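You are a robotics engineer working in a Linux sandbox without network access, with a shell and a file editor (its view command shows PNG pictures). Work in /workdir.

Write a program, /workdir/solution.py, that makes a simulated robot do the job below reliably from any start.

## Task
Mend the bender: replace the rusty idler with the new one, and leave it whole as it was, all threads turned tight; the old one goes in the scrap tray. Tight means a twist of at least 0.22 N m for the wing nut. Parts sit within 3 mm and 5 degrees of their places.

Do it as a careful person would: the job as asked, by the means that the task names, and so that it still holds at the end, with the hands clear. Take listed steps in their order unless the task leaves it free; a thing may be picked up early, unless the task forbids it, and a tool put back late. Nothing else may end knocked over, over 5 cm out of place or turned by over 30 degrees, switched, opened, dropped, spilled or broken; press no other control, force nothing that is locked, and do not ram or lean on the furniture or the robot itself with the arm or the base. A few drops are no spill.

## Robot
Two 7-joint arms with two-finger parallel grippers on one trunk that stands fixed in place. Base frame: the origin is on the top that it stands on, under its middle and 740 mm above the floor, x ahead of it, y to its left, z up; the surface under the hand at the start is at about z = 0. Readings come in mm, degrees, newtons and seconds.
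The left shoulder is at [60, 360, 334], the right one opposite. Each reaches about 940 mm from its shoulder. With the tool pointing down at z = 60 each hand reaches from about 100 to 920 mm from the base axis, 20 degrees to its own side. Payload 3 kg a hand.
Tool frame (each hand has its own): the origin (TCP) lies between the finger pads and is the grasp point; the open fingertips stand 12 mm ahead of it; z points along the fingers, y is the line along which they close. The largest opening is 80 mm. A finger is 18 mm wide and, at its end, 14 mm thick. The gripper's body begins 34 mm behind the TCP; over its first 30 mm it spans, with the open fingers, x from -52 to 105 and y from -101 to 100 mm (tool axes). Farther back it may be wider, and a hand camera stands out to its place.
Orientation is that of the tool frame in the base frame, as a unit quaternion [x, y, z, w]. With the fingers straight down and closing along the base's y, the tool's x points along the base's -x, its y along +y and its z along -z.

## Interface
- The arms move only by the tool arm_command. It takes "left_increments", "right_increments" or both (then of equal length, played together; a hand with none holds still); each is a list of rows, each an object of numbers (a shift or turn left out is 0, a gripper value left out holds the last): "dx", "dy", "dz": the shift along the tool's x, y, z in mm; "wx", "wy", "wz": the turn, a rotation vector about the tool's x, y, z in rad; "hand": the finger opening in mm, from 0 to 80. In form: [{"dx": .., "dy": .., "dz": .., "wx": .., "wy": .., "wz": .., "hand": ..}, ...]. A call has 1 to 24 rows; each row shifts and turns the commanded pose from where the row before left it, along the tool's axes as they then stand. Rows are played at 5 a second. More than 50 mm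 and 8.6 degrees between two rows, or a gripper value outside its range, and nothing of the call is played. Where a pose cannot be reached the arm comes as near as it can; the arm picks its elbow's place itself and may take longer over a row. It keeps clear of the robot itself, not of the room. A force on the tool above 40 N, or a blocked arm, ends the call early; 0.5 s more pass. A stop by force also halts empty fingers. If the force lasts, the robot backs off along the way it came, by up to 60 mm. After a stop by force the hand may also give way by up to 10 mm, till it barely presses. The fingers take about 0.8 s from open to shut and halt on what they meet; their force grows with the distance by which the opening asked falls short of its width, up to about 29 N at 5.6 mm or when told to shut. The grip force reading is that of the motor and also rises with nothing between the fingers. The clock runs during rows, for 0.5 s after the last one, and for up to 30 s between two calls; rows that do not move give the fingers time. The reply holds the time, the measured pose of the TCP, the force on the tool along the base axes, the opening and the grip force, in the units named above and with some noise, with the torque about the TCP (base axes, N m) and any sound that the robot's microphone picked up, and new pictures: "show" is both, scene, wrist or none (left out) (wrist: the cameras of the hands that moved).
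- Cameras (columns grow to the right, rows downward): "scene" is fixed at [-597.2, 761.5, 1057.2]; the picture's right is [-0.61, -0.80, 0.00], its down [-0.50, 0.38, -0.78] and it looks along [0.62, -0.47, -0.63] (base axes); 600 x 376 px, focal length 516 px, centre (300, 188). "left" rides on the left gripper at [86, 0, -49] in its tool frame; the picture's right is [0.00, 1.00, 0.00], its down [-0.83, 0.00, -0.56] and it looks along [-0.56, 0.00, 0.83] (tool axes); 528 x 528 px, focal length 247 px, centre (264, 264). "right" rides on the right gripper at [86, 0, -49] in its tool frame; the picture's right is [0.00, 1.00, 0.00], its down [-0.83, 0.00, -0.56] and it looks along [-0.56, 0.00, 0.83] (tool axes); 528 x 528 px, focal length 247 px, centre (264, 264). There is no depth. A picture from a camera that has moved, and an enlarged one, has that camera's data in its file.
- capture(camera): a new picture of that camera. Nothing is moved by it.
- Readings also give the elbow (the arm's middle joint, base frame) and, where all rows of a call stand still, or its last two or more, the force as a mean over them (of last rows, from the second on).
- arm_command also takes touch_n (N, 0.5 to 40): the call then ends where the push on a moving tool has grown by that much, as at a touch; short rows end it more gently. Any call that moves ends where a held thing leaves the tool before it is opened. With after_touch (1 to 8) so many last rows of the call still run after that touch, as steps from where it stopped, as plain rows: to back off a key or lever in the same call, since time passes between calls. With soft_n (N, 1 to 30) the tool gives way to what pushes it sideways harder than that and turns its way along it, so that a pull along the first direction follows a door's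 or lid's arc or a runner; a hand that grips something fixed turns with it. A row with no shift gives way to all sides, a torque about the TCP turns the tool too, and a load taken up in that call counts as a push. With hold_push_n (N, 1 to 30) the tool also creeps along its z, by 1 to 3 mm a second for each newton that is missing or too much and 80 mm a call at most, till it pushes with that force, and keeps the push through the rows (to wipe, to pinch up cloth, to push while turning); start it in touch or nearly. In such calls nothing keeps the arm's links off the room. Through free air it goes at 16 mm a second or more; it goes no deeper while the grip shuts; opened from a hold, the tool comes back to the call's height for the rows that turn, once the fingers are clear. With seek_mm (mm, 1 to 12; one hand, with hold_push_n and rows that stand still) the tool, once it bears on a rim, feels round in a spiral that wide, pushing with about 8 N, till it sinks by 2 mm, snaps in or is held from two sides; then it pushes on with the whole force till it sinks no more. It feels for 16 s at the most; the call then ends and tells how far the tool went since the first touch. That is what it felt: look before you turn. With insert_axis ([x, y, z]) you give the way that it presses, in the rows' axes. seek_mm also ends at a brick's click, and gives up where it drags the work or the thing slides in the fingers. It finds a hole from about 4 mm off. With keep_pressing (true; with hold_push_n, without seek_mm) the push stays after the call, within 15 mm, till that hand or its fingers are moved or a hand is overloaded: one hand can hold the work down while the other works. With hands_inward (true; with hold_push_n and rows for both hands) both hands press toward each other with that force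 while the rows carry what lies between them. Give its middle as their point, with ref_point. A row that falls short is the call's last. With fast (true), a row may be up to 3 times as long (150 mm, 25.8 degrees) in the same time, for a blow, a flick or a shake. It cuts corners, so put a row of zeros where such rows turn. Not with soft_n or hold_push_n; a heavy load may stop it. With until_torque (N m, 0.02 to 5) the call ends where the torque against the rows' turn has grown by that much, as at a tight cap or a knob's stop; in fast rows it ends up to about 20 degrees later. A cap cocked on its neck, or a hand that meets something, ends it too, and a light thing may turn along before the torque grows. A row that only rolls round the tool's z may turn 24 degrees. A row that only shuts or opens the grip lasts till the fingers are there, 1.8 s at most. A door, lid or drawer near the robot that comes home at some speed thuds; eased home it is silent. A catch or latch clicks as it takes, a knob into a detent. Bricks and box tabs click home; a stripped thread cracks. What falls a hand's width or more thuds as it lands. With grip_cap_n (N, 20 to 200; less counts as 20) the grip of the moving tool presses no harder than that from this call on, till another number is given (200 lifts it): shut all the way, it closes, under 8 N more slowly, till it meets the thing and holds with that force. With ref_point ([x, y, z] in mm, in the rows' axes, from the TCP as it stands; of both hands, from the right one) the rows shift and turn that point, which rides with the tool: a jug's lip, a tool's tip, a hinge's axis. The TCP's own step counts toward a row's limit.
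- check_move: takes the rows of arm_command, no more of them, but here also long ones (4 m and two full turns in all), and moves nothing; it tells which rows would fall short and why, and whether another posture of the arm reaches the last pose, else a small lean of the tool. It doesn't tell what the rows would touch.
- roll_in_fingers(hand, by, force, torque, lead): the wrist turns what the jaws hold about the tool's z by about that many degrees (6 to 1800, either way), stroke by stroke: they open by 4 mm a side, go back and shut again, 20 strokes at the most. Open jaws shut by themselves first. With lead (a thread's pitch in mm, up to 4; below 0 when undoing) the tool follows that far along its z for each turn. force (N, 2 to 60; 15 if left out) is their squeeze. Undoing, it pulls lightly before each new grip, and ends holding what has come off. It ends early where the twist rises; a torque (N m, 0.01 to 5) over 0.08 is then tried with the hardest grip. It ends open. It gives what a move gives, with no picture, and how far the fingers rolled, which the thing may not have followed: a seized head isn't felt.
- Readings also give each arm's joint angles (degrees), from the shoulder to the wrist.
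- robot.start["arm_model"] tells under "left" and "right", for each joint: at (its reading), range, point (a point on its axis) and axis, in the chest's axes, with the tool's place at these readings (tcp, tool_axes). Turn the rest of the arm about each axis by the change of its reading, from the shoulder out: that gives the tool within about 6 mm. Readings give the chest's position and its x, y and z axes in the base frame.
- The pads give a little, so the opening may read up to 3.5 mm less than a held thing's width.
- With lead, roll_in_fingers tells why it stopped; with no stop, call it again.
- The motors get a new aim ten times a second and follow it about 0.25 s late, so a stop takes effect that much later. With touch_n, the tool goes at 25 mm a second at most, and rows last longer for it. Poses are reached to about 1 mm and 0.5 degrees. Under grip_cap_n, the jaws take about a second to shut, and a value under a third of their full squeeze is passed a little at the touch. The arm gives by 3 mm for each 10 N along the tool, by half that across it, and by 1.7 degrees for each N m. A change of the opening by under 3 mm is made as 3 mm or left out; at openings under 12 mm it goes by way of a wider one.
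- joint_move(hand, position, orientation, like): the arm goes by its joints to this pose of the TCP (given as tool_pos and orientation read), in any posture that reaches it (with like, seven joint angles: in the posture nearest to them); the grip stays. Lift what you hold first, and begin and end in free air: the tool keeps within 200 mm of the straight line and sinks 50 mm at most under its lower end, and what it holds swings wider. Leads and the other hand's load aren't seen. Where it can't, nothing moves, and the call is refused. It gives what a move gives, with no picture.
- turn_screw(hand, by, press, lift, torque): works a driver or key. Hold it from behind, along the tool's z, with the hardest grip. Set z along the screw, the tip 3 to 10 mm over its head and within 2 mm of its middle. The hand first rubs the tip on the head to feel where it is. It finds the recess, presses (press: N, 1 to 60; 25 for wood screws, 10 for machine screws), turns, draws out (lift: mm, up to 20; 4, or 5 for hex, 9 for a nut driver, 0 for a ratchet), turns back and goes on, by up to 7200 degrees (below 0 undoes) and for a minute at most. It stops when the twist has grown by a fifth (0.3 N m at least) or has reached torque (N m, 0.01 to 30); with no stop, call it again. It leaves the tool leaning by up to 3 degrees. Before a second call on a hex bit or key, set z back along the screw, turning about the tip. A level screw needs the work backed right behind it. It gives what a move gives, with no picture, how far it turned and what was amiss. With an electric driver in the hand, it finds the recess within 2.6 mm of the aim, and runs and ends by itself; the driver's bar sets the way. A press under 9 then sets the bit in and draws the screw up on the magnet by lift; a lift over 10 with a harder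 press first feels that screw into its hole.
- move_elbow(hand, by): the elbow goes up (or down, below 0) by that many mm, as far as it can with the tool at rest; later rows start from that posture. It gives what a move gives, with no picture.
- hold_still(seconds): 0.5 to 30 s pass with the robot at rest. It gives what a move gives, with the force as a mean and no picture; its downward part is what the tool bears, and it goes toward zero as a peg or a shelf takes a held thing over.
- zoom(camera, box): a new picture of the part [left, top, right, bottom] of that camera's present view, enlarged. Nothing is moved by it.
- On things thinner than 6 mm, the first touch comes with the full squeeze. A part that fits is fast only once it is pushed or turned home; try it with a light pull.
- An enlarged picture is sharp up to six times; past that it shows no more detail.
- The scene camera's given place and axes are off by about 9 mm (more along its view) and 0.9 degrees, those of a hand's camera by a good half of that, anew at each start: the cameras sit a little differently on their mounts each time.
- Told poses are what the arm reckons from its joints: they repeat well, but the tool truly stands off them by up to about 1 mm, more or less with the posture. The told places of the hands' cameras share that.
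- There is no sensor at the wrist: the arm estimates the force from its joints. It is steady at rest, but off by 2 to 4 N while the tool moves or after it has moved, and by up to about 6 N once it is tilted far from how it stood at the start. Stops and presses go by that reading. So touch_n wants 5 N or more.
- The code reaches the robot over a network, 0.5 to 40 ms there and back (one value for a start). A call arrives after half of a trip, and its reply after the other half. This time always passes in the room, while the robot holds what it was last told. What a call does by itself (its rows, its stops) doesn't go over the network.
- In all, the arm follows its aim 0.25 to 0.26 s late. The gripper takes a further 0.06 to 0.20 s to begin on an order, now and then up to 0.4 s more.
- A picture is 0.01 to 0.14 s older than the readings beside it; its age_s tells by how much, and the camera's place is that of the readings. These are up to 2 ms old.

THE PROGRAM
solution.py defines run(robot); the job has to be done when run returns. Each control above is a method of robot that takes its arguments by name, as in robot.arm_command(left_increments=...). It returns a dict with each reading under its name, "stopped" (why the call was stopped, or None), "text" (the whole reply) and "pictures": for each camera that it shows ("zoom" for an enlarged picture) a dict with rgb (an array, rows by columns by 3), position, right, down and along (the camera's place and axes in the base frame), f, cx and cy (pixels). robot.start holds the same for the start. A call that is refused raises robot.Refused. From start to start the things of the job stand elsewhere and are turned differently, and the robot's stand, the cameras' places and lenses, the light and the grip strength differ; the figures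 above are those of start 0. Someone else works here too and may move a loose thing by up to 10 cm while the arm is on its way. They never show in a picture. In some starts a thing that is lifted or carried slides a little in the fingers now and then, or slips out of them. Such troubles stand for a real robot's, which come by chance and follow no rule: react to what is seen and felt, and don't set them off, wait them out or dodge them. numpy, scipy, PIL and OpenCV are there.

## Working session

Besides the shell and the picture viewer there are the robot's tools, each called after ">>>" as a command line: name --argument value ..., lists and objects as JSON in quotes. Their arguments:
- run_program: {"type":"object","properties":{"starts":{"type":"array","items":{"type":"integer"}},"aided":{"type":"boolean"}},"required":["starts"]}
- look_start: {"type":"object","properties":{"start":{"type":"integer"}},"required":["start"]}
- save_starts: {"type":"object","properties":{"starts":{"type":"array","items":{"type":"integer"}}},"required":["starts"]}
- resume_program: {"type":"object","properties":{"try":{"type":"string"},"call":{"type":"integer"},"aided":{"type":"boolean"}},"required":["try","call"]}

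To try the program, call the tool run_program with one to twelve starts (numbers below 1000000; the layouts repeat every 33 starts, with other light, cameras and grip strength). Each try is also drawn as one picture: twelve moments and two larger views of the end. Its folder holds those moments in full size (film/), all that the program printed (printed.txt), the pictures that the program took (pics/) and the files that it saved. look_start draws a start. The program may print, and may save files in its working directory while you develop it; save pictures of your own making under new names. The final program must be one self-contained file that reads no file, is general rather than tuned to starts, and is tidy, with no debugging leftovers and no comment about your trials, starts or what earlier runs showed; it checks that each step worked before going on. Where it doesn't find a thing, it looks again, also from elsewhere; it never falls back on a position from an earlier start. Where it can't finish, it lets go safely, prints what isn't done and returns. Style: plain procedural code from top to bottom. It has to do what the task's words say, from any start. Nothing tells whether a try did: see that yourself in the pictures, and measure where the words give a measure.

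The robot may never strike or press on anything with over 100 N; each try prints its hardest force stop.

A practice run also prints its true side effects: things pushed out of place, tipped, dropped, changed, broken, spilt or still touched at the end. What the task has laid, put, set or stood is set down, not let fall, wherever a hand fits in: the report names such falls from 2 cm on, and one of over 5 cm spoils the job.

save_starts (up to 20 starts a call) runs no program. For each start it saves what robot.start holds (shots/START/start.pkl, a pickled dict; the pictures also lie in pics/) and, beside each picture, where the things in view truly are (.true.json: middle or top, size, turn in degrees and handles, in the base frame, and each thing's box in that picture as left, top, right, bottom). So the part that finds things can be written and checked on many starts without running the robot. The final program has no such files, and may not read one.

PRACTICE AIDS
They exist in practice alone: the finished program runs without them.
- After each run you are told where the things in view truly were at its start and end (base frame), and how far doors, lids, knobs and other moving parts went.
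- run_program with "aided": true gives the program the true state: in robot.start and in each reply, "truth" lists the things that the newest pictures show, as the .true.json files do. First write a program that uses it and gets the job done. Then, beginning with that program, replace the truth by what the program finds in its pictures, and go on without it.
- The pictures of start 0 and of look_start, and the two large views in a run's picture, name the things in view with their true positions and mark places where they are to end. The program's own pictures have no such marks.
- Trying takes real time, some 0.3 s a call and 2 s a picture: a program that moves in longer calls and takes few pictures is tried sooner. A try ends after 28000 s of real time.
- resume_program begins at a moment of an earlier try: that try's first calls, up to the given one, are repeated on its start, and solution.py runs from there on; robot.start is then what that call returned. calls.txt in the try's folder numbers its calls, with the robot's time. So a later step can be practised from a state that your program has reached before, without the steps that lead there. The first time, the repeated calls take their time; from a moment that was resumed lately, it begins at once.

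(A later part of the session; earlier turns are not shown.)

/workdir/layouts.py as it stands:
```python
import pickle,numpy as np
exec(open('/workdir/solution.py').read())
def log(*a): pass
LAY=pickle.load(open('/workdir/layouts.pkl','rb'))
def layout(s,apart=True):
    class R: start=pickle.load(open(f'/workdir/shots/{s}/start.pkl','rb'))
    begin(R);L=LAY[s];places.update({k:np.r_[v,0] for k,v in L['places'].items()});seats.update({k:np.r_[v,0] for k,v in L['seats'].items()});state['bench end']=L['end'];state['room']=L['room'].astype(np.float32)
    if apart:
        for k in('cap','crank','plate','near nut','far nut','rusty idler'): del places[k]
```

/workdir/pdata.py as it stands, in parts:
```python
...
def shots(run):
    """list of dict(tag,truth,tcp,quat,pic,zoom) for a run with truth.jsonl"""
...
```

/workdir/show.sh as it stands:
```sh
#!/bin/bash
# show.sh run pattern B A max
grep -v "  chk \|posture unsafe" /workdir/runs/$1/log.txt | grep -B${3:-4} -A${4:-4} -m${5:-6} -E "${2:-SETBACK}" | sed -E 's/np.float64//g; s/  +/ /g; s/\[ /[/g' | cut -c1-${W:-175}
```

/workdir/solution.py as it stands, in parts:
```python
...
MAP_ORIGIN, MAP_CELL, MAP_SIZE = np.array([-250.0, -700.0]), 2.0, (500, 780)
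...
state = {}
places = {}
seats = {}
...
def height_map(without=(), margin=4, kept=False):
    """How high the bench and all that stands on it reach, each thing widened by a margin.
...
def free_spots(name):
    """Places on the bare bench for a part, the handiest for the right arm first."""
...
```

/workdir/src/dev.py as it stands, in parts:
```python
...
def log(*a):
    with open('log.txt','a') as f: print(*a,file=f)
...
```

```bash
cd /workdir && cat > chks.sh <<'E'
#!/bin/bash
# chks.sh run pattern B max : compact chk lines before a pattern
grep -B${3:-10} -m${4:-1} -E "$2" /workdir/runs/$1/log.txt | sed -E 's/  +/ /g; s/\[ /[/g; s/row ([0-9]+)[0-9, ]*\(row [0-9]+:/r\1/; s/\(1 is at.*//' | uniq -c | cut -c5-${W:-150}
E
chmod +x chks.sh; echo 199; ./chks.sh 044_start199 "SETBACK" 14; ./show.sh 044_start199 "SETBACK" 5 14 1; echo 200; ./show.sh 044_start200 "SETBACK" 4 5 3; 
```

```text
199
  1  chk [106.4 107.5 31. 99.3 0. ] r16 the arm would meet the robot's body; short by 6.0
  1  chk [106.4 107.5 31. 99.3 0. ] r17 the arm would meet the robot's body; short by 19.0 mm
  1  chk [106.4 107.5 31. 99.3 0. ] r15 the arm would meet the robot's body; short by 35.0 mm and
  2  chk [106.4 107.5 31. 99.3 0. ] r18 the arm would meet the robot's body; short by 35.0 mm and
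  1  chk [106.4 107.5 31. 99.3 0. ] r18 the arm would meet the robot's body; short by 43.0 mm and
  1  chk [106.4 107.5 31. 94.3 0. ] r14 the arm would meet the robot's body; short by 19.0 mm
  1  chk [106.4 107.5 31. 94.3 0. ] r16 the arm would meet the robot's body; short by 5.0
  1  chk [106.4 107.5 31. 94.3 0. ] r17 the arm would meet the robot's body; short by 7.0 mm 
  1  chk [106.4 107.5 31. 94.3 0. ] r17 the arm would meet the robot's body; short by 23.0 mm
  1  chk [106.4 107.5 31. 94.3 0. ] r15 the arm would meet the robot's body; short by 35.0 mm and
  1  chk [106.4 107.5 31. 94.3 0. ] r18 the arm would meet the robot's body; short by 35.0 mm and
  1  chk [106.4 107.5 31. 94.3 0. ] r18 the arm would meet the robot's body; short by 46.0 mm and
  1  chk [106.4 107.5 31. 94.3 0. ] r18 the arm would meet the robot's body; short by 42.0 mm and
  1 SETBACK no way leads to a place for the new idler
took new idler 777 [195.4 -30.7 15.7 112.4 0.1] F -0.3 -0.2 -1.5 Tz -0.04 w 40.0 [-62, -25, 144, 154, 68, 16, -95] 
 lifted 780 [195.8 -31.6 31.5 112.4 0.4] F -0.3 0.0 -2.4 Tz -0.09 w 40.0 [-57, -21, 139, 156, 61, 16, -89] 
untwist 785 [399.3 125.1 314.6 99.7 -0. ] F -0.6 0.4 -2.8 Tz 0.0 w 40.0 [-58, -25, 105, 109, 26, 67, -62] 
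posture 786 [366. 125.3 353.8 97. 0.1] F -0.6 -0.6 -4.1 Tz -0.15 w 40.0 [-58, -8, 113, 110, 8, 67, -45] 
posture refused it found no way there; nothing moved
SETBACK no way leads to a place for the new idler
 786 [366. 125.3 353.8 97. 0.1] F -0.6 -0.6 -4.1 Tz -0.15 w 40.0 [-58, -8, 113, 110, 8, 67, -45] 
 lifted 790 [366.2 124.7 408.3 97. 0.1] F -1.7 0.0 -3.3 Tz 0.04 w 40.0 [-55, -5, 111, 104, 5, 74, -43] 
untwist 793 [399.4 124.8 314.6 99.8 -0.1] F -1.1 -0.1 -4.6 Tz -0.12 w 40.0 [-67, -17, 117, 109, 17, 64, -56] 
posture 794 [371.5 126.9 345.5 97.2 -0.2] F -0.7 -0.9 -2.1 Tz -0.06 w 40.0 [-62, -9, 117, 110, 9, 66, -46] 
posture refused it found no way there; nothing moved
set new idler gap -0.6 804 [269.2 285.5 15.4 16.8 -0.1] F -0.6 -1.5 0.9 Tz 0.17 w 40.0 [-77, -57, 144, 92, 43, 46, 31] 
untwist 816 [399. 125.1 314.9 99.8 0.1] F -0.1 0.0 0.2 Tz -0.15 w 71.9 [-81, -12, 133, 110, 9, 63, -51] 
posture 817 [378.4 128.8 333.3 97.5 0.1] F -1.9 -0.6 -0.7 Tz -0.01 w 71.9 [-77, -8, 132, 110, 7, 64, -45] 
posture 822 [399.6 124.4 314.3 99.7 -0.2] F -0.2 -0.5 -0.2 Tz 0.06 w 71.9 [51, 8, 4, 110, 0, 62, -44] 
 on seat None 0.00
 fit new idler up 0.43 free 0.43
 close 3 [269.5 285.1 15. ] 0.60 [269.8 285.1 15. ] 0.43 slope 0
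search new idler [269.2 285.5 0. 0. 0. 0. ] 3 [269.8 285.1 0. -95.1 0. 0. ] TRUE [([106, 192, 31], -90, 0), ([269, 286, 15], 167, 0)]
grip right [269.8 285.1 15. 132. 0. ] [60, 15, 0, 0]
200
tray [-3.1 13.4 0. -0.4 0. 0. ] 0.39
== done 5 put the rusty idler in the scrap tray cpu 0.4 t 571.9
grip right [217.8 298.7 15. 136.5 0. ] [60, 15, 0, 0]
look new idler [217.8 298.7 0. 0. 0. 0. ] [1.2 1. 0. 0. 0. 0. ] 0.80
SETBACK the fingers did not close on the new idler
 584 [219.1 299.9 15. 136.3 0.2] F 1.2 0.3 1.8 Tz 0.01 w 0.0 [62, 50, 16, 93, -20, 40, -48] 
locate tray [210.9 -218.7 0. 0.1 0. 0. ] 0.61
 on seat [156.3 58.7 16. 0. 0. 0. ] 0.00
 fit new idler up 0.34 free 0.40
 close 3 [219.9 374.8 15. ] 0.57 [219.8 377.6 24.6] 0.40 slope 63
search new idler [219.1 299.6 0. 0. 0. 0. ] 3 [218.8 364.3 0. 60.1 -40.4 53.8] TRUE [([156, 142, 31], -90, 0), ([219, 376, 15], -10, 0)]
upend new idler [219.8 377.6 27.6 175.5 -5. ] end 55 opening 61
took new idler 662 [220.3 377.4 27.8 175.5 -5.1] F -0.3 0.3 0.7 Tz 0.15 w 39.3 [48, 73, 47, 65, -46, 61, -81] 
 lifted 665 [220.4 377.1 57.5 175.4 -4.9] F -1.4 0.9 -2.0 Tz -0.1 w 39.3 [48, 70, 48, 66, -45, 64, -81] 
SETBACK no way leads to a place for the new idler
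 665 [220.4 377.1 57.5 175.4 -4.9] F -1.4 0.9 -2.0 Tz -0.1 w 39.3 [48, 70, 48, 66, -45, 64, -81] 
 lifted 668 [220.6 376.9 87.9 175.5 -5.1] F -0.5 -0.1 -3.1 Tz -0.01 w 39.3 [44, 71, 56, 67, -52, 68, -79] 
SETBACK freeing no way leads to a place for the new idler
 lifted 672 [220.5 376.1 118.5 175.5 -5.3] F -0.8 0.0 -2.6 Tz -0.05 w 39.3 [43, 68, 58, 67, -50, 70, -79] 
SETBACK freeing no way leads to a place for the new idler
 lifted 676 [220.9 376.8 124.5 175.5 -5.3] F 0.7 0.4 -1.4 Tz -0.15 w 39.3 [37, 87, 86, 65, -81, 86, -73] 
SETBACK freeing no way leads to a place for the new idler
 on seat None 0.00
```

```bash
cd /workdir && ./chks.sh 044_start200 "SETBACK no way" 6; grep -c chk runs/044_start200/log.txt; echo 207; ./chks.sh 044_start207 "SETBACK" 8;  ./show.sh 044_start207 "SETBACK" 5 1 1; echo 205; ./show.sh 044_start205 "SETBACK" 2 2 2; echo 220; ./show.sh 044_start220 "SETBACK" 2 2 2
```

```text
  1  chk [219.8 377.6 27.6 175.5 -5. ] r4 the 
  1 upend new idler [219.8 377.6 27.6 175.5 -5. ] end 55 opening 61
  1  chk [219.8 377.6 27.6 175.5 -5. ] r5 the arm would meet the other ar
  1  chk [219.8 377.6 27.6 175.5 -5. ] r4 the 
  1 took new idler 662 [220.3 377.4 27.8 175.5 -5.1] F -0.3 0.3 0.7 Tz 0.15 w 39.3 [48, 73, 47, 65, -46, 61, -81] 
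  1  lifted 665 [220.4 377.1 57.5 175.4 -4.9] F -1.4 0.9 -2.0 Tz -0.1 w 39.3 [48, 70, 48, 66, -45, 64, -81] 
  1 SETBACK no way leads to a place for the new idler
1711
207
  1 set near nut gap 0.5 302 [179.5 -30.7 12.5 114.9 0.1] F 0.7 -0.3 5.6 Tz 0.06 w 15.8 [69, 18, 0, 161, -3, 1, -42] 
  1 == done 2 undo the near wing nut cpu 1.2 t 303.7
  1 untwist 307 [409.3 110.8 328.4 102. 0.3] F -0.8 -0.1 0.8 Tz -0.04 w 51.8 [55, 7, -1, 110, 0, 64, -49] 
  1 posture 309 [409.6 110.4 326.8 102.1 0.3] F 0.0 -0.2 -1.6 Tz 0.0 w 51.8 [20, 8, 35, 110, -5, 64, -45] 
  1  chk [120.5 242.3 65. -28.7 32. ] r15 the arm would meet the robot's body; short by 3.0 mm and 0.0 
  3  chk [120.5 242.3 65. -28.7 32. ] r21 the arm would meet the robot's body; short by 22.0 mm and 0.0 deg
  1 SETBACK the hand has no room to turn the far nut
 lifted 291 [119.8 57.4 96.7 264.8 -0.4] F 0.5 0.9 -1.5 Tz -0.06 w 15.8 [47, 8, 32, 152, -13, 22, -173] 
set near nut gap 0.5 302 [179.5 -30.7 12.5 114.9 0.1] F 0.7 -0.3 5.6 Tz 0.06 w 15.8 [69, 18, 0, 161, -3, 1, -42] 
== done 2 undo the near wing nut cpu 1.2 t 303.7
untwist 307 [409.3 110.8 328.4 102. 0.3] F -0.8 -0.1 0.8 Tz -0.04 w 51.8 [55, 7, -1, 110, 0, 64, -49] 
posture 309 [409.6 110.4 326.8 102.1 0.3] F 0.0 -0.2 -1.6 Tz 0.0 w 51.8 [20, 8, 35, 110, -5, 64, -45] 
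SETBACK the hand has no room to turn the far nut
 309 [409.6 110.4 326.8 102.1 0.3] F 0.0 -0.2 -1.6 Tz 0.0 w 51.8 [20, 8, 35, 110, -5, 64, -45] 
205
posture 737 [366.6 125.2 353.5 97. 0.1] F -1.0 -1.2 -3.9 Tz 0.21 w 39.8 [-58, -8, 113, 110, 8, 67, -45] 
posture refused it found no way there; nothing moved
SETBACK the right hand did not get through: out of reach
 744 [127.8 93.6 90.9 94.5 0.1] F 1.3 -0.8 -1.6 Tz 0.1 w 39.8 [-42, -20, 129, 143, 35, 28, -38] 
 lifted 748 [127.6 93.7 145.9 94.6 -0.1] F 0.0 -0.3 -3.9 Tz 0.12 w 39.8 [-28, -9, 112, 145, 16, 32, -24] 
--
posture refused it found no way there; nothing moved
set new idler gap -1.3 764 [239.6 240.1 14.8 18.3 -0.2] F 0.4 -0.1 0.4 Tz 0.06 w 39.8 [-72, -50, 145, 105, 44, 40, 28] 
SETBACK freeing the right hand did not get through: out of reach
posture refused it found no way there; nothing moved
untwist 779 [399.2 124. 313.8 100. 0.1] F -0.7 -1.2 -0.3 Tz 0.11 w 71.6 [-14, 29, 79, 109, -31, 68, -24] 
220
 lifted 704 [105.9 108.8 86.1 254.4 10. ] F 1.1 -0.6 -3.6 Tz 0.03 w 40.0 [32, 21, 45, 144, -56, 18, -128] 
set rusty idler gap 0.8 720 [157.5 -124.6 19.8 102.5 10.1] F 0.1 0.2 0.2 Tz 0.04 w 40.0 [87, 10, -20, 172, -20, 7, -16] 
SETBACK the right hand did not get through: out of reach
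 722 [158.2 -124.8 46.7 102.5 10.1] F 0.6 0.7 -0.6 Tz -0.01 w 59.9 [66, 1, -1, 174, -26, 14, -13] 
posture 728 [455.7 718.4 355. 51.6 0.1] F -0.3 0.1 -2.5 Tz 0.03 w 80.1 [60, 14, -106, 118, 15, 67, -2] 
```

```bash
cd /workdir && echo 198; ./show.sh 044_start198 "SETBACK the plate" 3 22 1; echo ...; ./show.sh 044_start198 "SETBACK the crank" 3 26 1
```

```text
198
look plate [315.2 -15.6 0. 90. 0. 0. ] [3.8 -0.5 0. 0.5 0. 0. ] 0.73
took plate 878 [319.1 -15.4 18. 180.8 0.2] F -0.7 -0.9 1.8 Tz -0.17 w 26.8 [21, 26, 24, 145, -43, 15, -96] 
 lifted 881 [319. -15.4 33.9 180.8 -0.1] F -0.2 0.3 -6.3 Tz -0.23 w 26.8 [17, 23, 28, 146, -39, 17, -99] 
SETBACK the plate slipped out of the fingers
 884 [243.7 52.2 114.4 143.3 -0.1] F 0.7 -0.2 1.2 Tz -0.02 w 0.0 [24, 10, 40, 147, -14, 26, -68] 
 on seat [135.8 149.8 47. 0. 0. 0. ] 0.03
 fit plate up 0.70 free 0.70
 close 3 [250.1 29. 10. ] 0.63 [249.2 28. 20.2] 0.70 slope 6
search plate [243.7 52.2 0. 90.5 0. 0. ] 3 [254.7 40.1 0. 61.8 4.3 4.3] TRUE [([250, 29, 21], -28, 8)]
upend plate [256.3 40.6 31.1 152.1 10. ] end 15 opening 45
took plate 944 [256.5 41.1 31.6 152.1 10. ] F -0.3 0.9 4.8 Tz -0.07 w 26.4 [25, 27, 34, 140, -59, 29, -40] 
 lifted 947 [256.6 41.1 60.7 152.1 9.8] F 0.0 1.2 -6.3 Tz 0.05 w 26.4 [21, 22, 39, 142, -52, 30, -46] 
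set plate gap -3.1 962 [390.1 -434.9 22.2 -18. 14.9] F 0.4 0.2 0.5 Tz -0.07 w 26.2 [-19, 16, 5, 155, -1, 24, 5] 
 on seat None 0.00
 fit plate up 0.86 free 0.86
 close 3 [393.5 -421.6 10. ] 0.70 [392.4 -421.5 10. ] 0.86 slope 0
search plate [390.1 -434.9 0. 90. 0. 0. ] 3 [388.3 -434.9 0. -106.9 0. 0. ] TRUE [([393, -421, 10], 163, 0)]
grip right [388.3 -434.9 17. -16.9 0. ] [50, 17, 0, 0]
look plate [388.3 -434.9 0. -106.9 0. 0. ] [0.7 -0.2 0. 0.4 0. 0. ] 0.74
took plate 1010 [389.3 -434.5 16.9 -16.3 -0.3] F 1.2 -0.7 1.4 Tz -0.06 w 26.8 [-12, 16, 0, 164, 2, 0, 2] 
 lifted 1013 [390. -433.9 33.6 -16.3 -0.2] F -0.1 -0.3 -6.9 Tz -0.13 w 26.8 [-11, 12, -1, 165, 2, 3, 3] 
slide plate gap 14.9 1026 [136.2 149.9 78.9 89.8 -0.2] F 0.0 -1.2 0.3 Tz 0.05 w 26.6 [126, 28, -41, 132, 36, 32, -34] 
 wiggled 1034 [136.3 149.9 78.7 89.1 -0.3] F 0.2 -0.2 3.6 Tz -0.2 w 26.4 [125, 27, -40, 132, 35, 31, -32] 
slide plate gap 14.7 1036 [136.3 149.9 78.7 89.4 -0.3] F 1.2 -0.4 1.9 Tz -0.12 w 26.4 [125, 27, -40, 132, 35, 31, -32] 
 seek 1044 [133.9 152.5 77.9 90.8 0. ] F 1.8 -2.3 -4.1 Tz 0.01 w 26.4 [124, 27, -39, 132, 34, 31, -32] STOP in row 4 (right hand): it sank and bears again, or is held from two
slide plate gap 13.8 1046 [134.4 152.8 77.8 90.8 -0. ] F 3.1 -4.0 0.3 Tz -0.05 w 26.4 [123, 27, -38, 132, 34, 31, -33] 
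...
posture 1714 [399.1 124.2 314.3 100. -0.2] F 1.3 0.3 1.9 Tz 0.0 w 52.1 [52, 8, 3, 110, 0, 62, -45] 
grip right [286.7 45.2 11.7 0. 8. ] [54, 10, 0, 0]
look crank [285.3 45.2 0. 0. 0. 8. ] [-7.2 14.9 0. -15.6 0. 0. ] 0.67
SETBACK the crank is not where it was
 1720 [294.2 45.1 105.9 0. 7.7] F 1.5 0.3 2.5 Tz -0.05 w 54.9 [60, 12, -1, 140, 13, 33, 48] 
 on seat [135.8 149.8 67. -37. 0. 0. ] 0.02
 fit crank up 0.22 free 0.22
 close 3 [318.1 48.9 30.2] 0.40 [321. 49.4 30.2] 0.22 slope 8
search crank [285.3 45.2 0. 0. 0. 8. ] 3 None TRUE [([320, 49, 30], -15, 9)]
 on seat [135.8 149.8 90. -31. 0. 0. ] 0.00
search crank (300, -100) 3 None TRUE [([320, 49, 30], -15, 9)]
 on seat [135.8 149.8 67. -125. 0. 0. ] 0.02
search crank (200, 400) 2 None TRUE [([320, 49, 30], -15, 9)]
 on seat [135.8 149.8 67. 171. 0. 0. ] 0.01
 fit crank up 0.12 free 0.12
 close 3 [335.8 59.8 13. ] 0.18 [321.3 49.5 30.2] 0.12 slope 8
search crank (50, 150) 3 None TRUE [([320, 49, 30], -15, 9)]
 on seat [135.8 149.8 67. -1. 0. 0. ] 0.03
search crank (300, 200) 3 None TRUE [([320, 49, 30], -15, 9)]
 on seat None 0.00
 fit crank up 0.03 free 0.08
 close 3 [575.5 -251.9 30.2] 0.30 [578.7 -175.1 30.7] 0.08 slope 18
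 fit crank up -0.11 free -0.02
 close 3 [575.9 -229.3 30.2] 0.28 [574.7 -147.6 35.7] -0.02 slope 25
 fit crank up 0.55 free 0.54
 close 2 [272.4 -581.5 30.2] 0.22 [312.6 -568.1 40.5] 0.54 slope 26
search crank (400, -400) 3 [276.2 -576. 0. -13.7 -25.1 -7.1] TRUE [([320, 49, 30], -15, 9)]
upend crank [351.4 -570.6 54.9 92.7 10. ] end -15 opening 37
SETBACK the fingers did not close on the crank
 1981 [350.9 -570.9 55.3 92.7 9.9] F 1.1 0.5 2.9 Tz -0.07 w 0.0 [-134, 79, 78, 158, -106, 79, -68] 
```

```bash
cd /workdir && cat pdata.py ddata.py ikx.py mont.py; ls runs/044_start200/pics | grep -c png
```

```text
import json,glob,os,numpy as np,cv2
from scipy.spatial.transform import Rotation
def shots(run):
    """list of dict(tag,truth,tcp,quat,pic,zoom) for a run with truth.jsonl"""
    d='/workdir/runs/'+run
    fs=sorted((f for f in glob.glob(d+'/pics/*.png') if not os.path.basename(f).startswith('000')),key=lambda f:int(os.path.basename(f).split('_')[0]))
    rows=[json.loads(l) for l in open(d+'/truth.jsonl')];out=[]
    def ld(f):
        p=json.load(open(f[:-4]+'.json'));p['rgb']=cv2.imread(f)[...,::-1].copy();p['file']=f;return p
    for f in fs:
        if f.endswith('zoom.png'): out[-1]['zoom']=ld(f)
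        elif not f.endswith('scene.png'):
            r=rows[len(out)];r['pic']=ld(f);r['hand']=f[:-4].split('_')[-1];out.append(r)
    return out
def runs(*pats): return [os.path.basename(d) for p in pats for d in sorted(glob.glob('/workdir/runs/'+p))]
RUNS=runs('03[589]_start*','040_start*')
import numpy as np,cv2,pickle,os
from pdata import shots,runs
def cases():
    if os.path.exists('/tmp/cases.pkl'): return pickle.load(open('/tmp/cases.pkl','rb'))
    TN={'cap':'shaft cap','crank':'crank','plate':'top plate','near nut':'wing nut','far nut':'wing nut','new idler':'idler','rusty idler':'rusty idler'}
    out=[]
    for run in runs('043_start*'):
        S=shots(run);cur=None
        for s in S:
            if not s['tag'].startswith('data'): cur=None;last=s;continue
            name=s['tag'][5:]
            if cur is None: cur=dict(run=run,name=name,shots=[],first=S[0],drop=last);out.append(cur)
            cur['shots'].append(s)
    for c in out:
        z=c['shots'][-1]['zoom'];d=np.array(z['along'])+(z['rgb'].shape[1]/2-z['cx'])/z['f']*np.array(z['right'])+(z['rgb'].shape[0]/2-z['cy'])/z['f']*np.array(z['down']);d/=np.linalg.norm(d)
        ts=[t for s in c['shots'][::-1] for t in s['truth'] if t['name']==TN[c['name']]]
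        c['true']=min(ts,key=lambda t:round(np.linalg.norm(np.cross(np.array(t['centre'])-z['position'],d))/10)) if ts else None
    out=[c for c in out if c['true']]
    pickle.dump(out,open('/tmp/cases.pkl','wb'));return out
if __name__=='__main__':
    import sys
    C=cases();print(len(C),C[0]['shots'][0]['zoom']['rgb'].shape)
    sel=[c for c in C if sys.argv[1] in c['name']][:int(sys.argv[2])]
    print([(c['run'][-3:],c['true']['tilt'],c['true']['centre'][2]) for c in sel])
    ims=[cv2.resize(c['shots'][k%len(c['shots'])]['zoom']['rgb'],(160,160),interpolation=cv2.INTER_AREA) for c in sel for k in range(3)]
    ims+=[ims[0]*0]*(-len(ims)%9)
    cv2.imwrite('/tmp/m.png',np.vstack([np.hstack(ims[i:i+9]) for i in range(0,len(ims),9)])[...,::-1])
exec(open('layouts.py').read())
layout(0)
np.set_printoptions(precision=0,suppress=True,linewidth=200)
RNG=np.array(state['robot'].start['arm_model']['right']['range'])
def err(q,pose,hand='right'):
    t,a=frame_at(hand,q);A=tool_axes(pose)
    return np.r_[t-(pose[:3]-PINCH*A[:,2]),200*Rotation.from_matrix(a@A.T).as_rotvec()]
def jac(q,pose): return np.array([(err(q+d,pose)-err(q-d,pose))/0.2 for d in 0.1*np.eye(7)]).T
def step(q,pose):
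    for _ in range(30):
        e=err(q,pose)
        if np.abs(e).max()<.05:break
        J=jac(q,pose);d=-J.T@np.linalg.solve(J@J.T+1e-3*np.eye(6),e);q=q+d*min(1,5/np.abs(d).max())
    return q
def elbow(q,k=3):
    m=state['robot'].start['arm_model']['right'];axes,off=np.eye(3),np.zeros(3)
    for i in range(k):
        p=np.array(m['point'][i]);ax=np.array(m['axis'][i]);T=Rotation.from_rotvec(ax*np.radians(q[i]-m['at'][i])).as_matrix();off,axes=off+axes@(p-T@p),axes@T
    return axes@m['point'][k]+off+[0,0,334]
if __name__=='__main__':
  for yaw in(-30,-63,-96):
    pose=np.array([120,242,65,yaw,32.])
    q=step(np.array([53,35,28,119,38,26,71.]),pose)
    print('yaw',yaw)
    d0=None
    for i in range(170):
        J=jac(q,pose);n=np.linalg.svd(J)[2][-1]
        if d0 is not None and n@d0<0:n=-n
        d0=n;q=step(q+n*6,pose)
        w=wrap(q)
        if i%4==0 and w[5]>-34 and abs(w[1])<70: print(w,elbow(q),'smin %.2f'%np.linalg.svd(J)[1][-1])
import sys
from PIL import Image
def mont(files,out,cols=3,scale=1):
    ims=[Image.open(f).convert('RGB') for f in files]
    if scale!=1: ims=[i.resize((int(i.width*scale),int(i.height*scale)),Image.LANCZOS) for i in ims]
    w=max(i.width for i in ims);h=max(i.height for i in ims)
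    rows=(len(ims)+cols-1)//cols
    W=Image.new('RGB',(w*min(cols,len(ims)),h*rows))
    for k,i in enumerate(ims): W.paste(i,((k%cols)*w,(k//cols)*h))
    W.save(out)
if __name__=='__main__':
    mont(sys.argv[3:],'/tmp/m.png',int(sys.argv[1]),float(sys.argv[2]))
104
```

```bash
cd /workdir && cat > zs.py <<'E'
import sys,cv2,numpy as np
from pdata import shots
# zs.py run:time:count[:pic] ...  -> montage of the zoomed (or whole) pictures from that time on
ims=[]
for a in sys.argv[1:]:
    run,t,n,*k=a.split(':');S=[s for s in shots(run) if s['time']>=float(t) and (k or 'zoom' in s)][:int(n)]
    print(run,[round(s['time']) for s in S]);ims+=[cv2.resize(s['pic' if k else 'zoom']['rgb'],(264,264),interpolation=cv2.INTER_AREA) for s in S]
c=min(len(ims),4 if len(ims)%3 else 3 if len(ims)<7 else 4);ims+=[ims[0]*0]*(-len(ims)%c)
cv2.imwrite('/tmp/m.png',np.vstack([np.hstack(ims[i:i+c]) for i in range(0,len(ims),c)])[...,::-1])
E
python3 zs.py 044_start200:590:3 044_start198:1722:3 044_start198:1935:2
```

```text
044_start200 [631, 635, 645]
044_start198 [1760, 1765, 1769]
044_start198 [1946, 1950]
```

View /tmp/m.png

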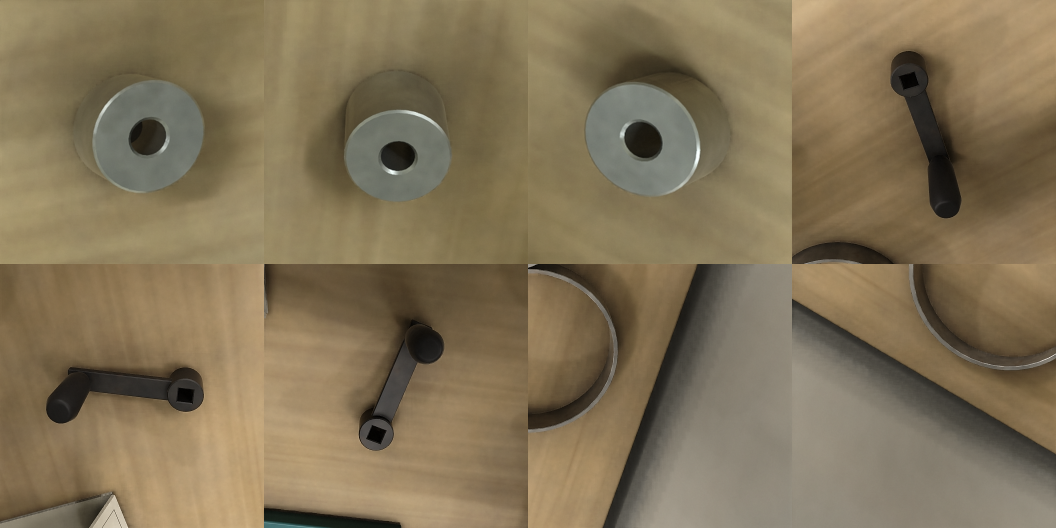

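```bash
cd /workdir && W=150 ./show.sh 044_start198 "slide plate gap 13.8" 0 12 1; echo 209; W=170 ./show.sh 044_start209 "SETBACK the plate" 3 16 1; echo ...; W=170 ./show.sh 044_start209 "SETBACK the far nut is not" 2 12 1;
```

```text
slide plate gap 13.8 1046 [134.4 152.8 77.8 90.8 -0. ] F 3.1 -4.0 0.3 Tz -0.05 w 26.4 [123, 27, -38, 132, 34, 31, -33] 
 wiggled 1056 [134.1 153. 77.8 90.3 0.2] F 3.5 -2.7 -2.0 Tz -0.06 w 26.4 [123, 27, -38, 132, 33, 31, -31] 
slide plate gap 13.7 1058 [134.2 153. 77.7 90.4 0.2] F 2.5 -1.6 1.1 Tz -0.02 w 26.4 [123, 27, -38, 132, 33, 31, -31] 
 seek 1075 [137.8 150.9 76.3 89.4 0.3] F 2.0 -1.5 1.0 Tz -0.16 w 26.4 [120, 26, -36, 132, 31, 30, -30] ['the right tool went since the first touch: [3
slide plate gap 12.3 1076 [137.7 150.9 76.3 89.5 0.3] F 1.0 -0.8 1.2 Tz 0.01 w 26.4 [120, 26, -36, 132, 30, 30, -29] 
 wiggled 1088 [137. 150.9 74.8 84.6 0.3] F 0.9 1.4 -4.3 Tz 0.01 w 26.8 [121, 27, -36, 132, 32, 30, -25] 
slide plate gap -1.8 1091 [136.7 151.2 62.2 84.4 0.2] F -2.9 1.5 0.4 Tz -0.06 w 26.6 [119, 28, -34, 132, 33, 29, -26] 
== done 7 fit the top plate cpu 19.7 t 1093.6
untwist 1097 [409.6 110.9 327. 102.1 0.2] F 0.5 0.3 0.0 Tz 0.05 w 49.6 [106, 12, -56, 110, 11, 65, -56] 
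posture 1098 [374.6 128.7 338.7 97.3 -0.2] F 1.5 -0.8 1.2 Tz -0.11 w 49.6 [106, 8, -51, 110, 7, 65, -45] 
posture 1101 [409.7 110.6 326.9 102.1 0.2] F -0.3 1.0 0.1 Tz -0.08 w 49.6 [20, 8, 36, 110, -5, 64, -45] 
grip right [150.1 -30.1 12. -15.4 32. ] [52, 12, 0, 0]
look far nut [150.1 -30.1 0. -0.4 0. 0. ] [-1.6 0. 0. 3.9 0. 0. ] 0.76
209
look plate [345.7 -44.5 0. 0. 0. 0. ] [-0.7 -0.8 0. 0.2 0. 0. ] 0.78
took plate 641 [345.6 -44.1 17.3 89.8 0.2] F -1.5 -0.3 2.8 Tz -0.06 w 26.7 [5, 28, 33, 144, -54, 19, -3] 
 lifted 644 [346. -44. 32.8 89.8 -0.2] F 0.4 0.4 -7.4 Tz -0.1 w 26.7 [2, 26, 37, 146, -49, 20, -6] 
SETBACK the plate slipped out of the fingers
 646 [255.2 37.3 102.4 89.8 -0.1] F -0.5 1.8 -0.2 Tz -0.15 w 0.0 [1, 17, 58, 147, -32, 27, -3] 
untwist 655 [400.3 124. 313.6 100. 0.1] F 0.7 1.7 -0.3 Tz -0.01 w 52.1 [-9, 21, 71, 109, -22, 66, -30] 
posture 656 [411.2 95.3 351.1 102.6 -0. ] F -0.6 1.8 0.5 Tz -0.08 w 52.1 [-9, 8, 64, 110, -8, 67, -45] 
posture 658 [399. 125.2 314.4 100.2 0.2] F 1.4 1.8 1.8 Tz -0.03 w 52.1 [52, 8, 3, 110, -1, 62, -45] 
locate tray [210.6 -220. 0. 0.3 0. 0. ] 0.61
 on seat [185.5 99.8 61. 0. 0. 0. ] 0.03
 fit plate up 0.72 free 0.76
 close 3 [251.8 23.1 10. ] 0.61 [252.9 23.5 17.1] 0.76 slope 15
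search plate [255.2 37.3 0. 0. 0. 0. ] 3 [263.8 23.2 -0. -1.4 -0. 15. ] TRUE [([255, 24, 18], -91, 16)]
upend plate [268. 23.1 19.3 178.6 10. ] end 25 opening 44
took plate 712 [268.6 23.8 20. 178.3 9.9] F 0.1 1.0 3.2 Tz -0.06 w 26.7 [66, 23, -8, 146, -42, 8, -78] 
 lifted 715 [268.6 23.2 50.4 178.3 9.9] F 1.3 0.6 -7.4 Tz -0.21 w 26.7 [62, 17, -4, 148, -38, 13, -83] 
set plate gap -0.1 728 [315.3 -44.7 17. -4.1 25. ] F -0.4 1.1 1.8 Tz -0.02 w 26.7 [58, 24, -11, 139, 39, 40, 16] 
 on seat [185.5 99.8 61. 0. 0. 0. ] 0.04
 fit plate up 0.87 free 0.87
 close 3 [327.7 -45. 10. ] 0.69 [326.9 -46.1 10. ] 0.87 slope 0
...
grip right [240.5 -74.6 12. 107.3 0. ] [52, 12, 0, 0]
look far nut [240.5 -74.6 0. 122.3 0. 0. ] [-22.8 -22.8 0. -67.4 0. 0. ] 0.00
SETBACK the far nut is not where it was
 844 [239.4 -74. 107.1 107.2 0.2] F 1.2 3.8 -0.7 Tz 0.05 w 52.6 [117, -13, -68, 166, -33, 23, -26] 
 on seat [169.5 191.8 57. 150. 0. 0. ] 0.01
 fit far nut up 0.42 free 0.74
 close 3 [173.3 -105.5 7.3] 0.45 [173.3 -104.8 9.1] 0.74 slope 125
search far nut [240.5 -74.6 0. 122.3 0. 0. ] 3 [182. -101.4 0. 104.1 54.6 -174.4] TRUE [([175, -104, 8], 109, 119), ([420, 0, 12], -99, 0)]
upend far nut [172.9 -104.9 11.8 111. 35. ] end -30 opening 45
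took far nut 913 [172.6 -104.1 13.6 110.8 35. ] F -0.6 -0.4 2.7 Tz 0.32 w 11.7 [119, 24, -37, 155, -5, 36, -26] 
 lifted 916 [172.7 -104.6 30.2 110.8 35.1] F 1.1 1.0 0.4 Tz -0.04 w 11.7 [121, 20, -40, 156, -8, 39, -24] 
set far nut gap -1.9 925 [329.6 -29.7 19.2 95.5 -29.6] F 1.4 1.3 5.0 Tz 0.06 w 11.7 [-20, 55, 65, 150, 57, -25, -126] 
 on seat [169.5 191.8 53. 116. 0. 0. ] 0.02
 fit far nut up 0.37 free 0.81
 close 3 [321.8 -10.2 8. ] 0.46 [322.1 -9.6 8. ] 0.81 slope 93
```

```bash
cd /workdir && grep -v "  chk \|posture unsafe" runs/044_start209/log.txt | grep -A42 -m1 "set far nut gap -1.9" | tail -39 | grep -v "on seat\| fit " | sed -E 's/  +/ /g; s/\[ /[/g' | cut -c1-165; ./chks.sh 044_start209 "SETBACK no grip" 400 | awk '{$1="";print}' | cut -c1-90 | sed -E 's/r[0-9]+ //' | sort | uniq -c | sort -rn | head
```

```text
search far nut [329.6 -29.7 0. 0. 0. 0. ] 3 [333.4 -8. 0. 22.4 76.7 -105.2] TRUE [([323, -9, 8], 97, 90), ([420, 0, 12], -99, 0)]
upend far nut [321.6 -9.6 10.9 7.6 -25. ] end 55 opening 55
took far nut 984 [321.3 -9.9 11. 7.8 -25.2] F 1.7 0.1 -0.4 Tz 0.07 w 38.2 [108, 39, -46, 153, -18, -15, 82] 
 lifted 986 [321.1 -10.1 27.8 7.8 -25.2] F 0.7 1.5 -0.5 Tz -0.07 w 38.2 [110, 36, -49, 154, -18, -13, 80] 
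set far nut gap 0.1 995 [299.7 -75.2 15.2 -5.2 55.1] F 1.7 0.5 5.6 Tz 0.15 w 38.2 [18, 36, 16, 128, 25, 65, 19] 
 close 3 [298.8 -76.2 11.5] 0.47 [299. -75.6 11.5] 0.26 slope 0
 close 3 [365.9 155.2 7.3] 0.21 [366.7 163.1 17.4] 0.00 slope 98
search far nut [299.7 -75.2 0. 0. 0. 0. ] 3 None TRUE [([300, -75, 12], 96, 0), ([420, 0, 12], -99, 0)]
search far nut (300, -100) 3 None TRUE [([300, -75, 12], 96, 0), ([420, 0, 12], -99, 0)]
 close 3 [364. 207.2 7.3] 0.15 [360.7 209. 11.5] 0.00 slope 0
search far nut (200, 400) 2 None TRUE [([300, -75, 12], 96, 0), ([420, 0, 12], -99, 0)]
 close 3 [358.7 314.3 7.3] 0.17 [358.7 314.3 11.5] 0.00 slope 0
search far nut (50, 150) 3 None TRUE [([300, -75, 12], 96, 0), ([420, 0, 12], -99, 0)]
 close 3 [355.2 474.8 7.3] 0.19 [355.2 474.8 11.5] 0.00 slope 0
 close 3 [216.4 -3.1 23.5] 0.17 [218.7 -9.2 18. ] -0.49 slope 75
 close 3 [55.3 275.8 7.3] 0.17 [61.3 278.2 68.3] 0.99 slope 47
search far nut (300, 200) 3 [64.2 270.4 54.6 -159.7 46.7 0.1] TRUE [([300, -75, 12], 96, 0), ([420, 0, 12], -99, 0)]
SETBACK no grip reaches the fallen far nut
 1294 [181.1 197.9 340.1 220.5 15. ] F 1.1 1.1 -0.8 Tz 0.11 w 80.0 [1, 63, 106, 117, -74, 88, -98] 
untwist 1302 [398.7 124.6 313.8 99.7 -0. ] F 0.0 1.5 -1.6 Tz 0.2 w 80.0 [-15, 57, 95, 106, -57, 86, -9] 
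posture 1304 [410.8 92.2 358.4 103.1 0.3] F 0.8 -0.1 -1.1 Tz -0.02 w 80.0 [-13, 8, 68, 110, -8, 68, -45] 
posture 1306 [399.4 124.5 314.1 99.8 0. ] F -0.2 0.4 -0.4 Tz 0.08 w 80.0 [53, 8, 2, 110, 0, 62, -45] 
 close 3 [298.9 -75.1 11.5] 0.32 [299. -75.6 11.5] 0.26 slope 0
 close 3 [360.3 314.4 7.3] 0.19 [360.3 314.4 11.5] 0.00 slope 0
      4  fit far nut up 0.00 free 0.00
      4  chk [240.3 334.6 220. 4.6 15. ] the arm would meet the other arm; short by 4.0 mm and
      3  chk [397.3 490.6 260. 200.5 15. ] the arm would meet the other arm; short b
      3  chk [397.3 490.6 260. 200.5 15. ] the arm would meet the other a
      3  chk [397.3 490.6 260. 200.5 15. ] the arm would
      3  chk [395.3 420.6 290. 200.5 15. ] the arm would meet the other arm; short by
      3  chk [395.3 420.6 290. 200.5 15. ] the arm would me
      3  chk [395.3 420.6 220. 200.5 15. ] the arm would meet the other arm; sho
      3  chk [395.3 420.6 220. 200.5 15. ] the arm would
      3  chk [355.6 429.8 260. 90.5 15. ] the arm would meet the other arm; short by
```

```bash
cd /workdir && cat > st.py <<'E'
import pickle,numpy as np
exec(open('/workdir/solution.py').read())
def log(*a): pass
def load(run,i):
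    d=pickle.load(open(f'/workdir/runs/{run}/state_{i:02d}.pkl','rb'))
    class R: start=d['model']
    places.clear();seats.clear();state.update(d['state']);places.update(d['places']);seats.update(d['seats']);state['robot']=R
def draw(spots=(),f='/tmp/m.png'):
    h=height_map(margin=0);im=np.dstack([np.where(h>0,90+np.clip(h,0,160),0)]*3).astype(np.uint8)
    im[(state['room']<1)&(h==0)]=(0,0,120)
    for s in spots: cv2.circle(im,tuple(((s[:2]-MAP_ORIGIN)/2).astype(int)[::-1].tolist()),2,(0,255,0),-1)
    cv2.imwrite(f,im[::-1,::-1])
E
python3 - <<'E'
exec(open('/workdir/st.py').read())
load('044_start200',6);s=free_spots('new idler');print(len(s),state['kept'],state['bench end']);draw(s)
E
```

```text
0 {} 630.0
```

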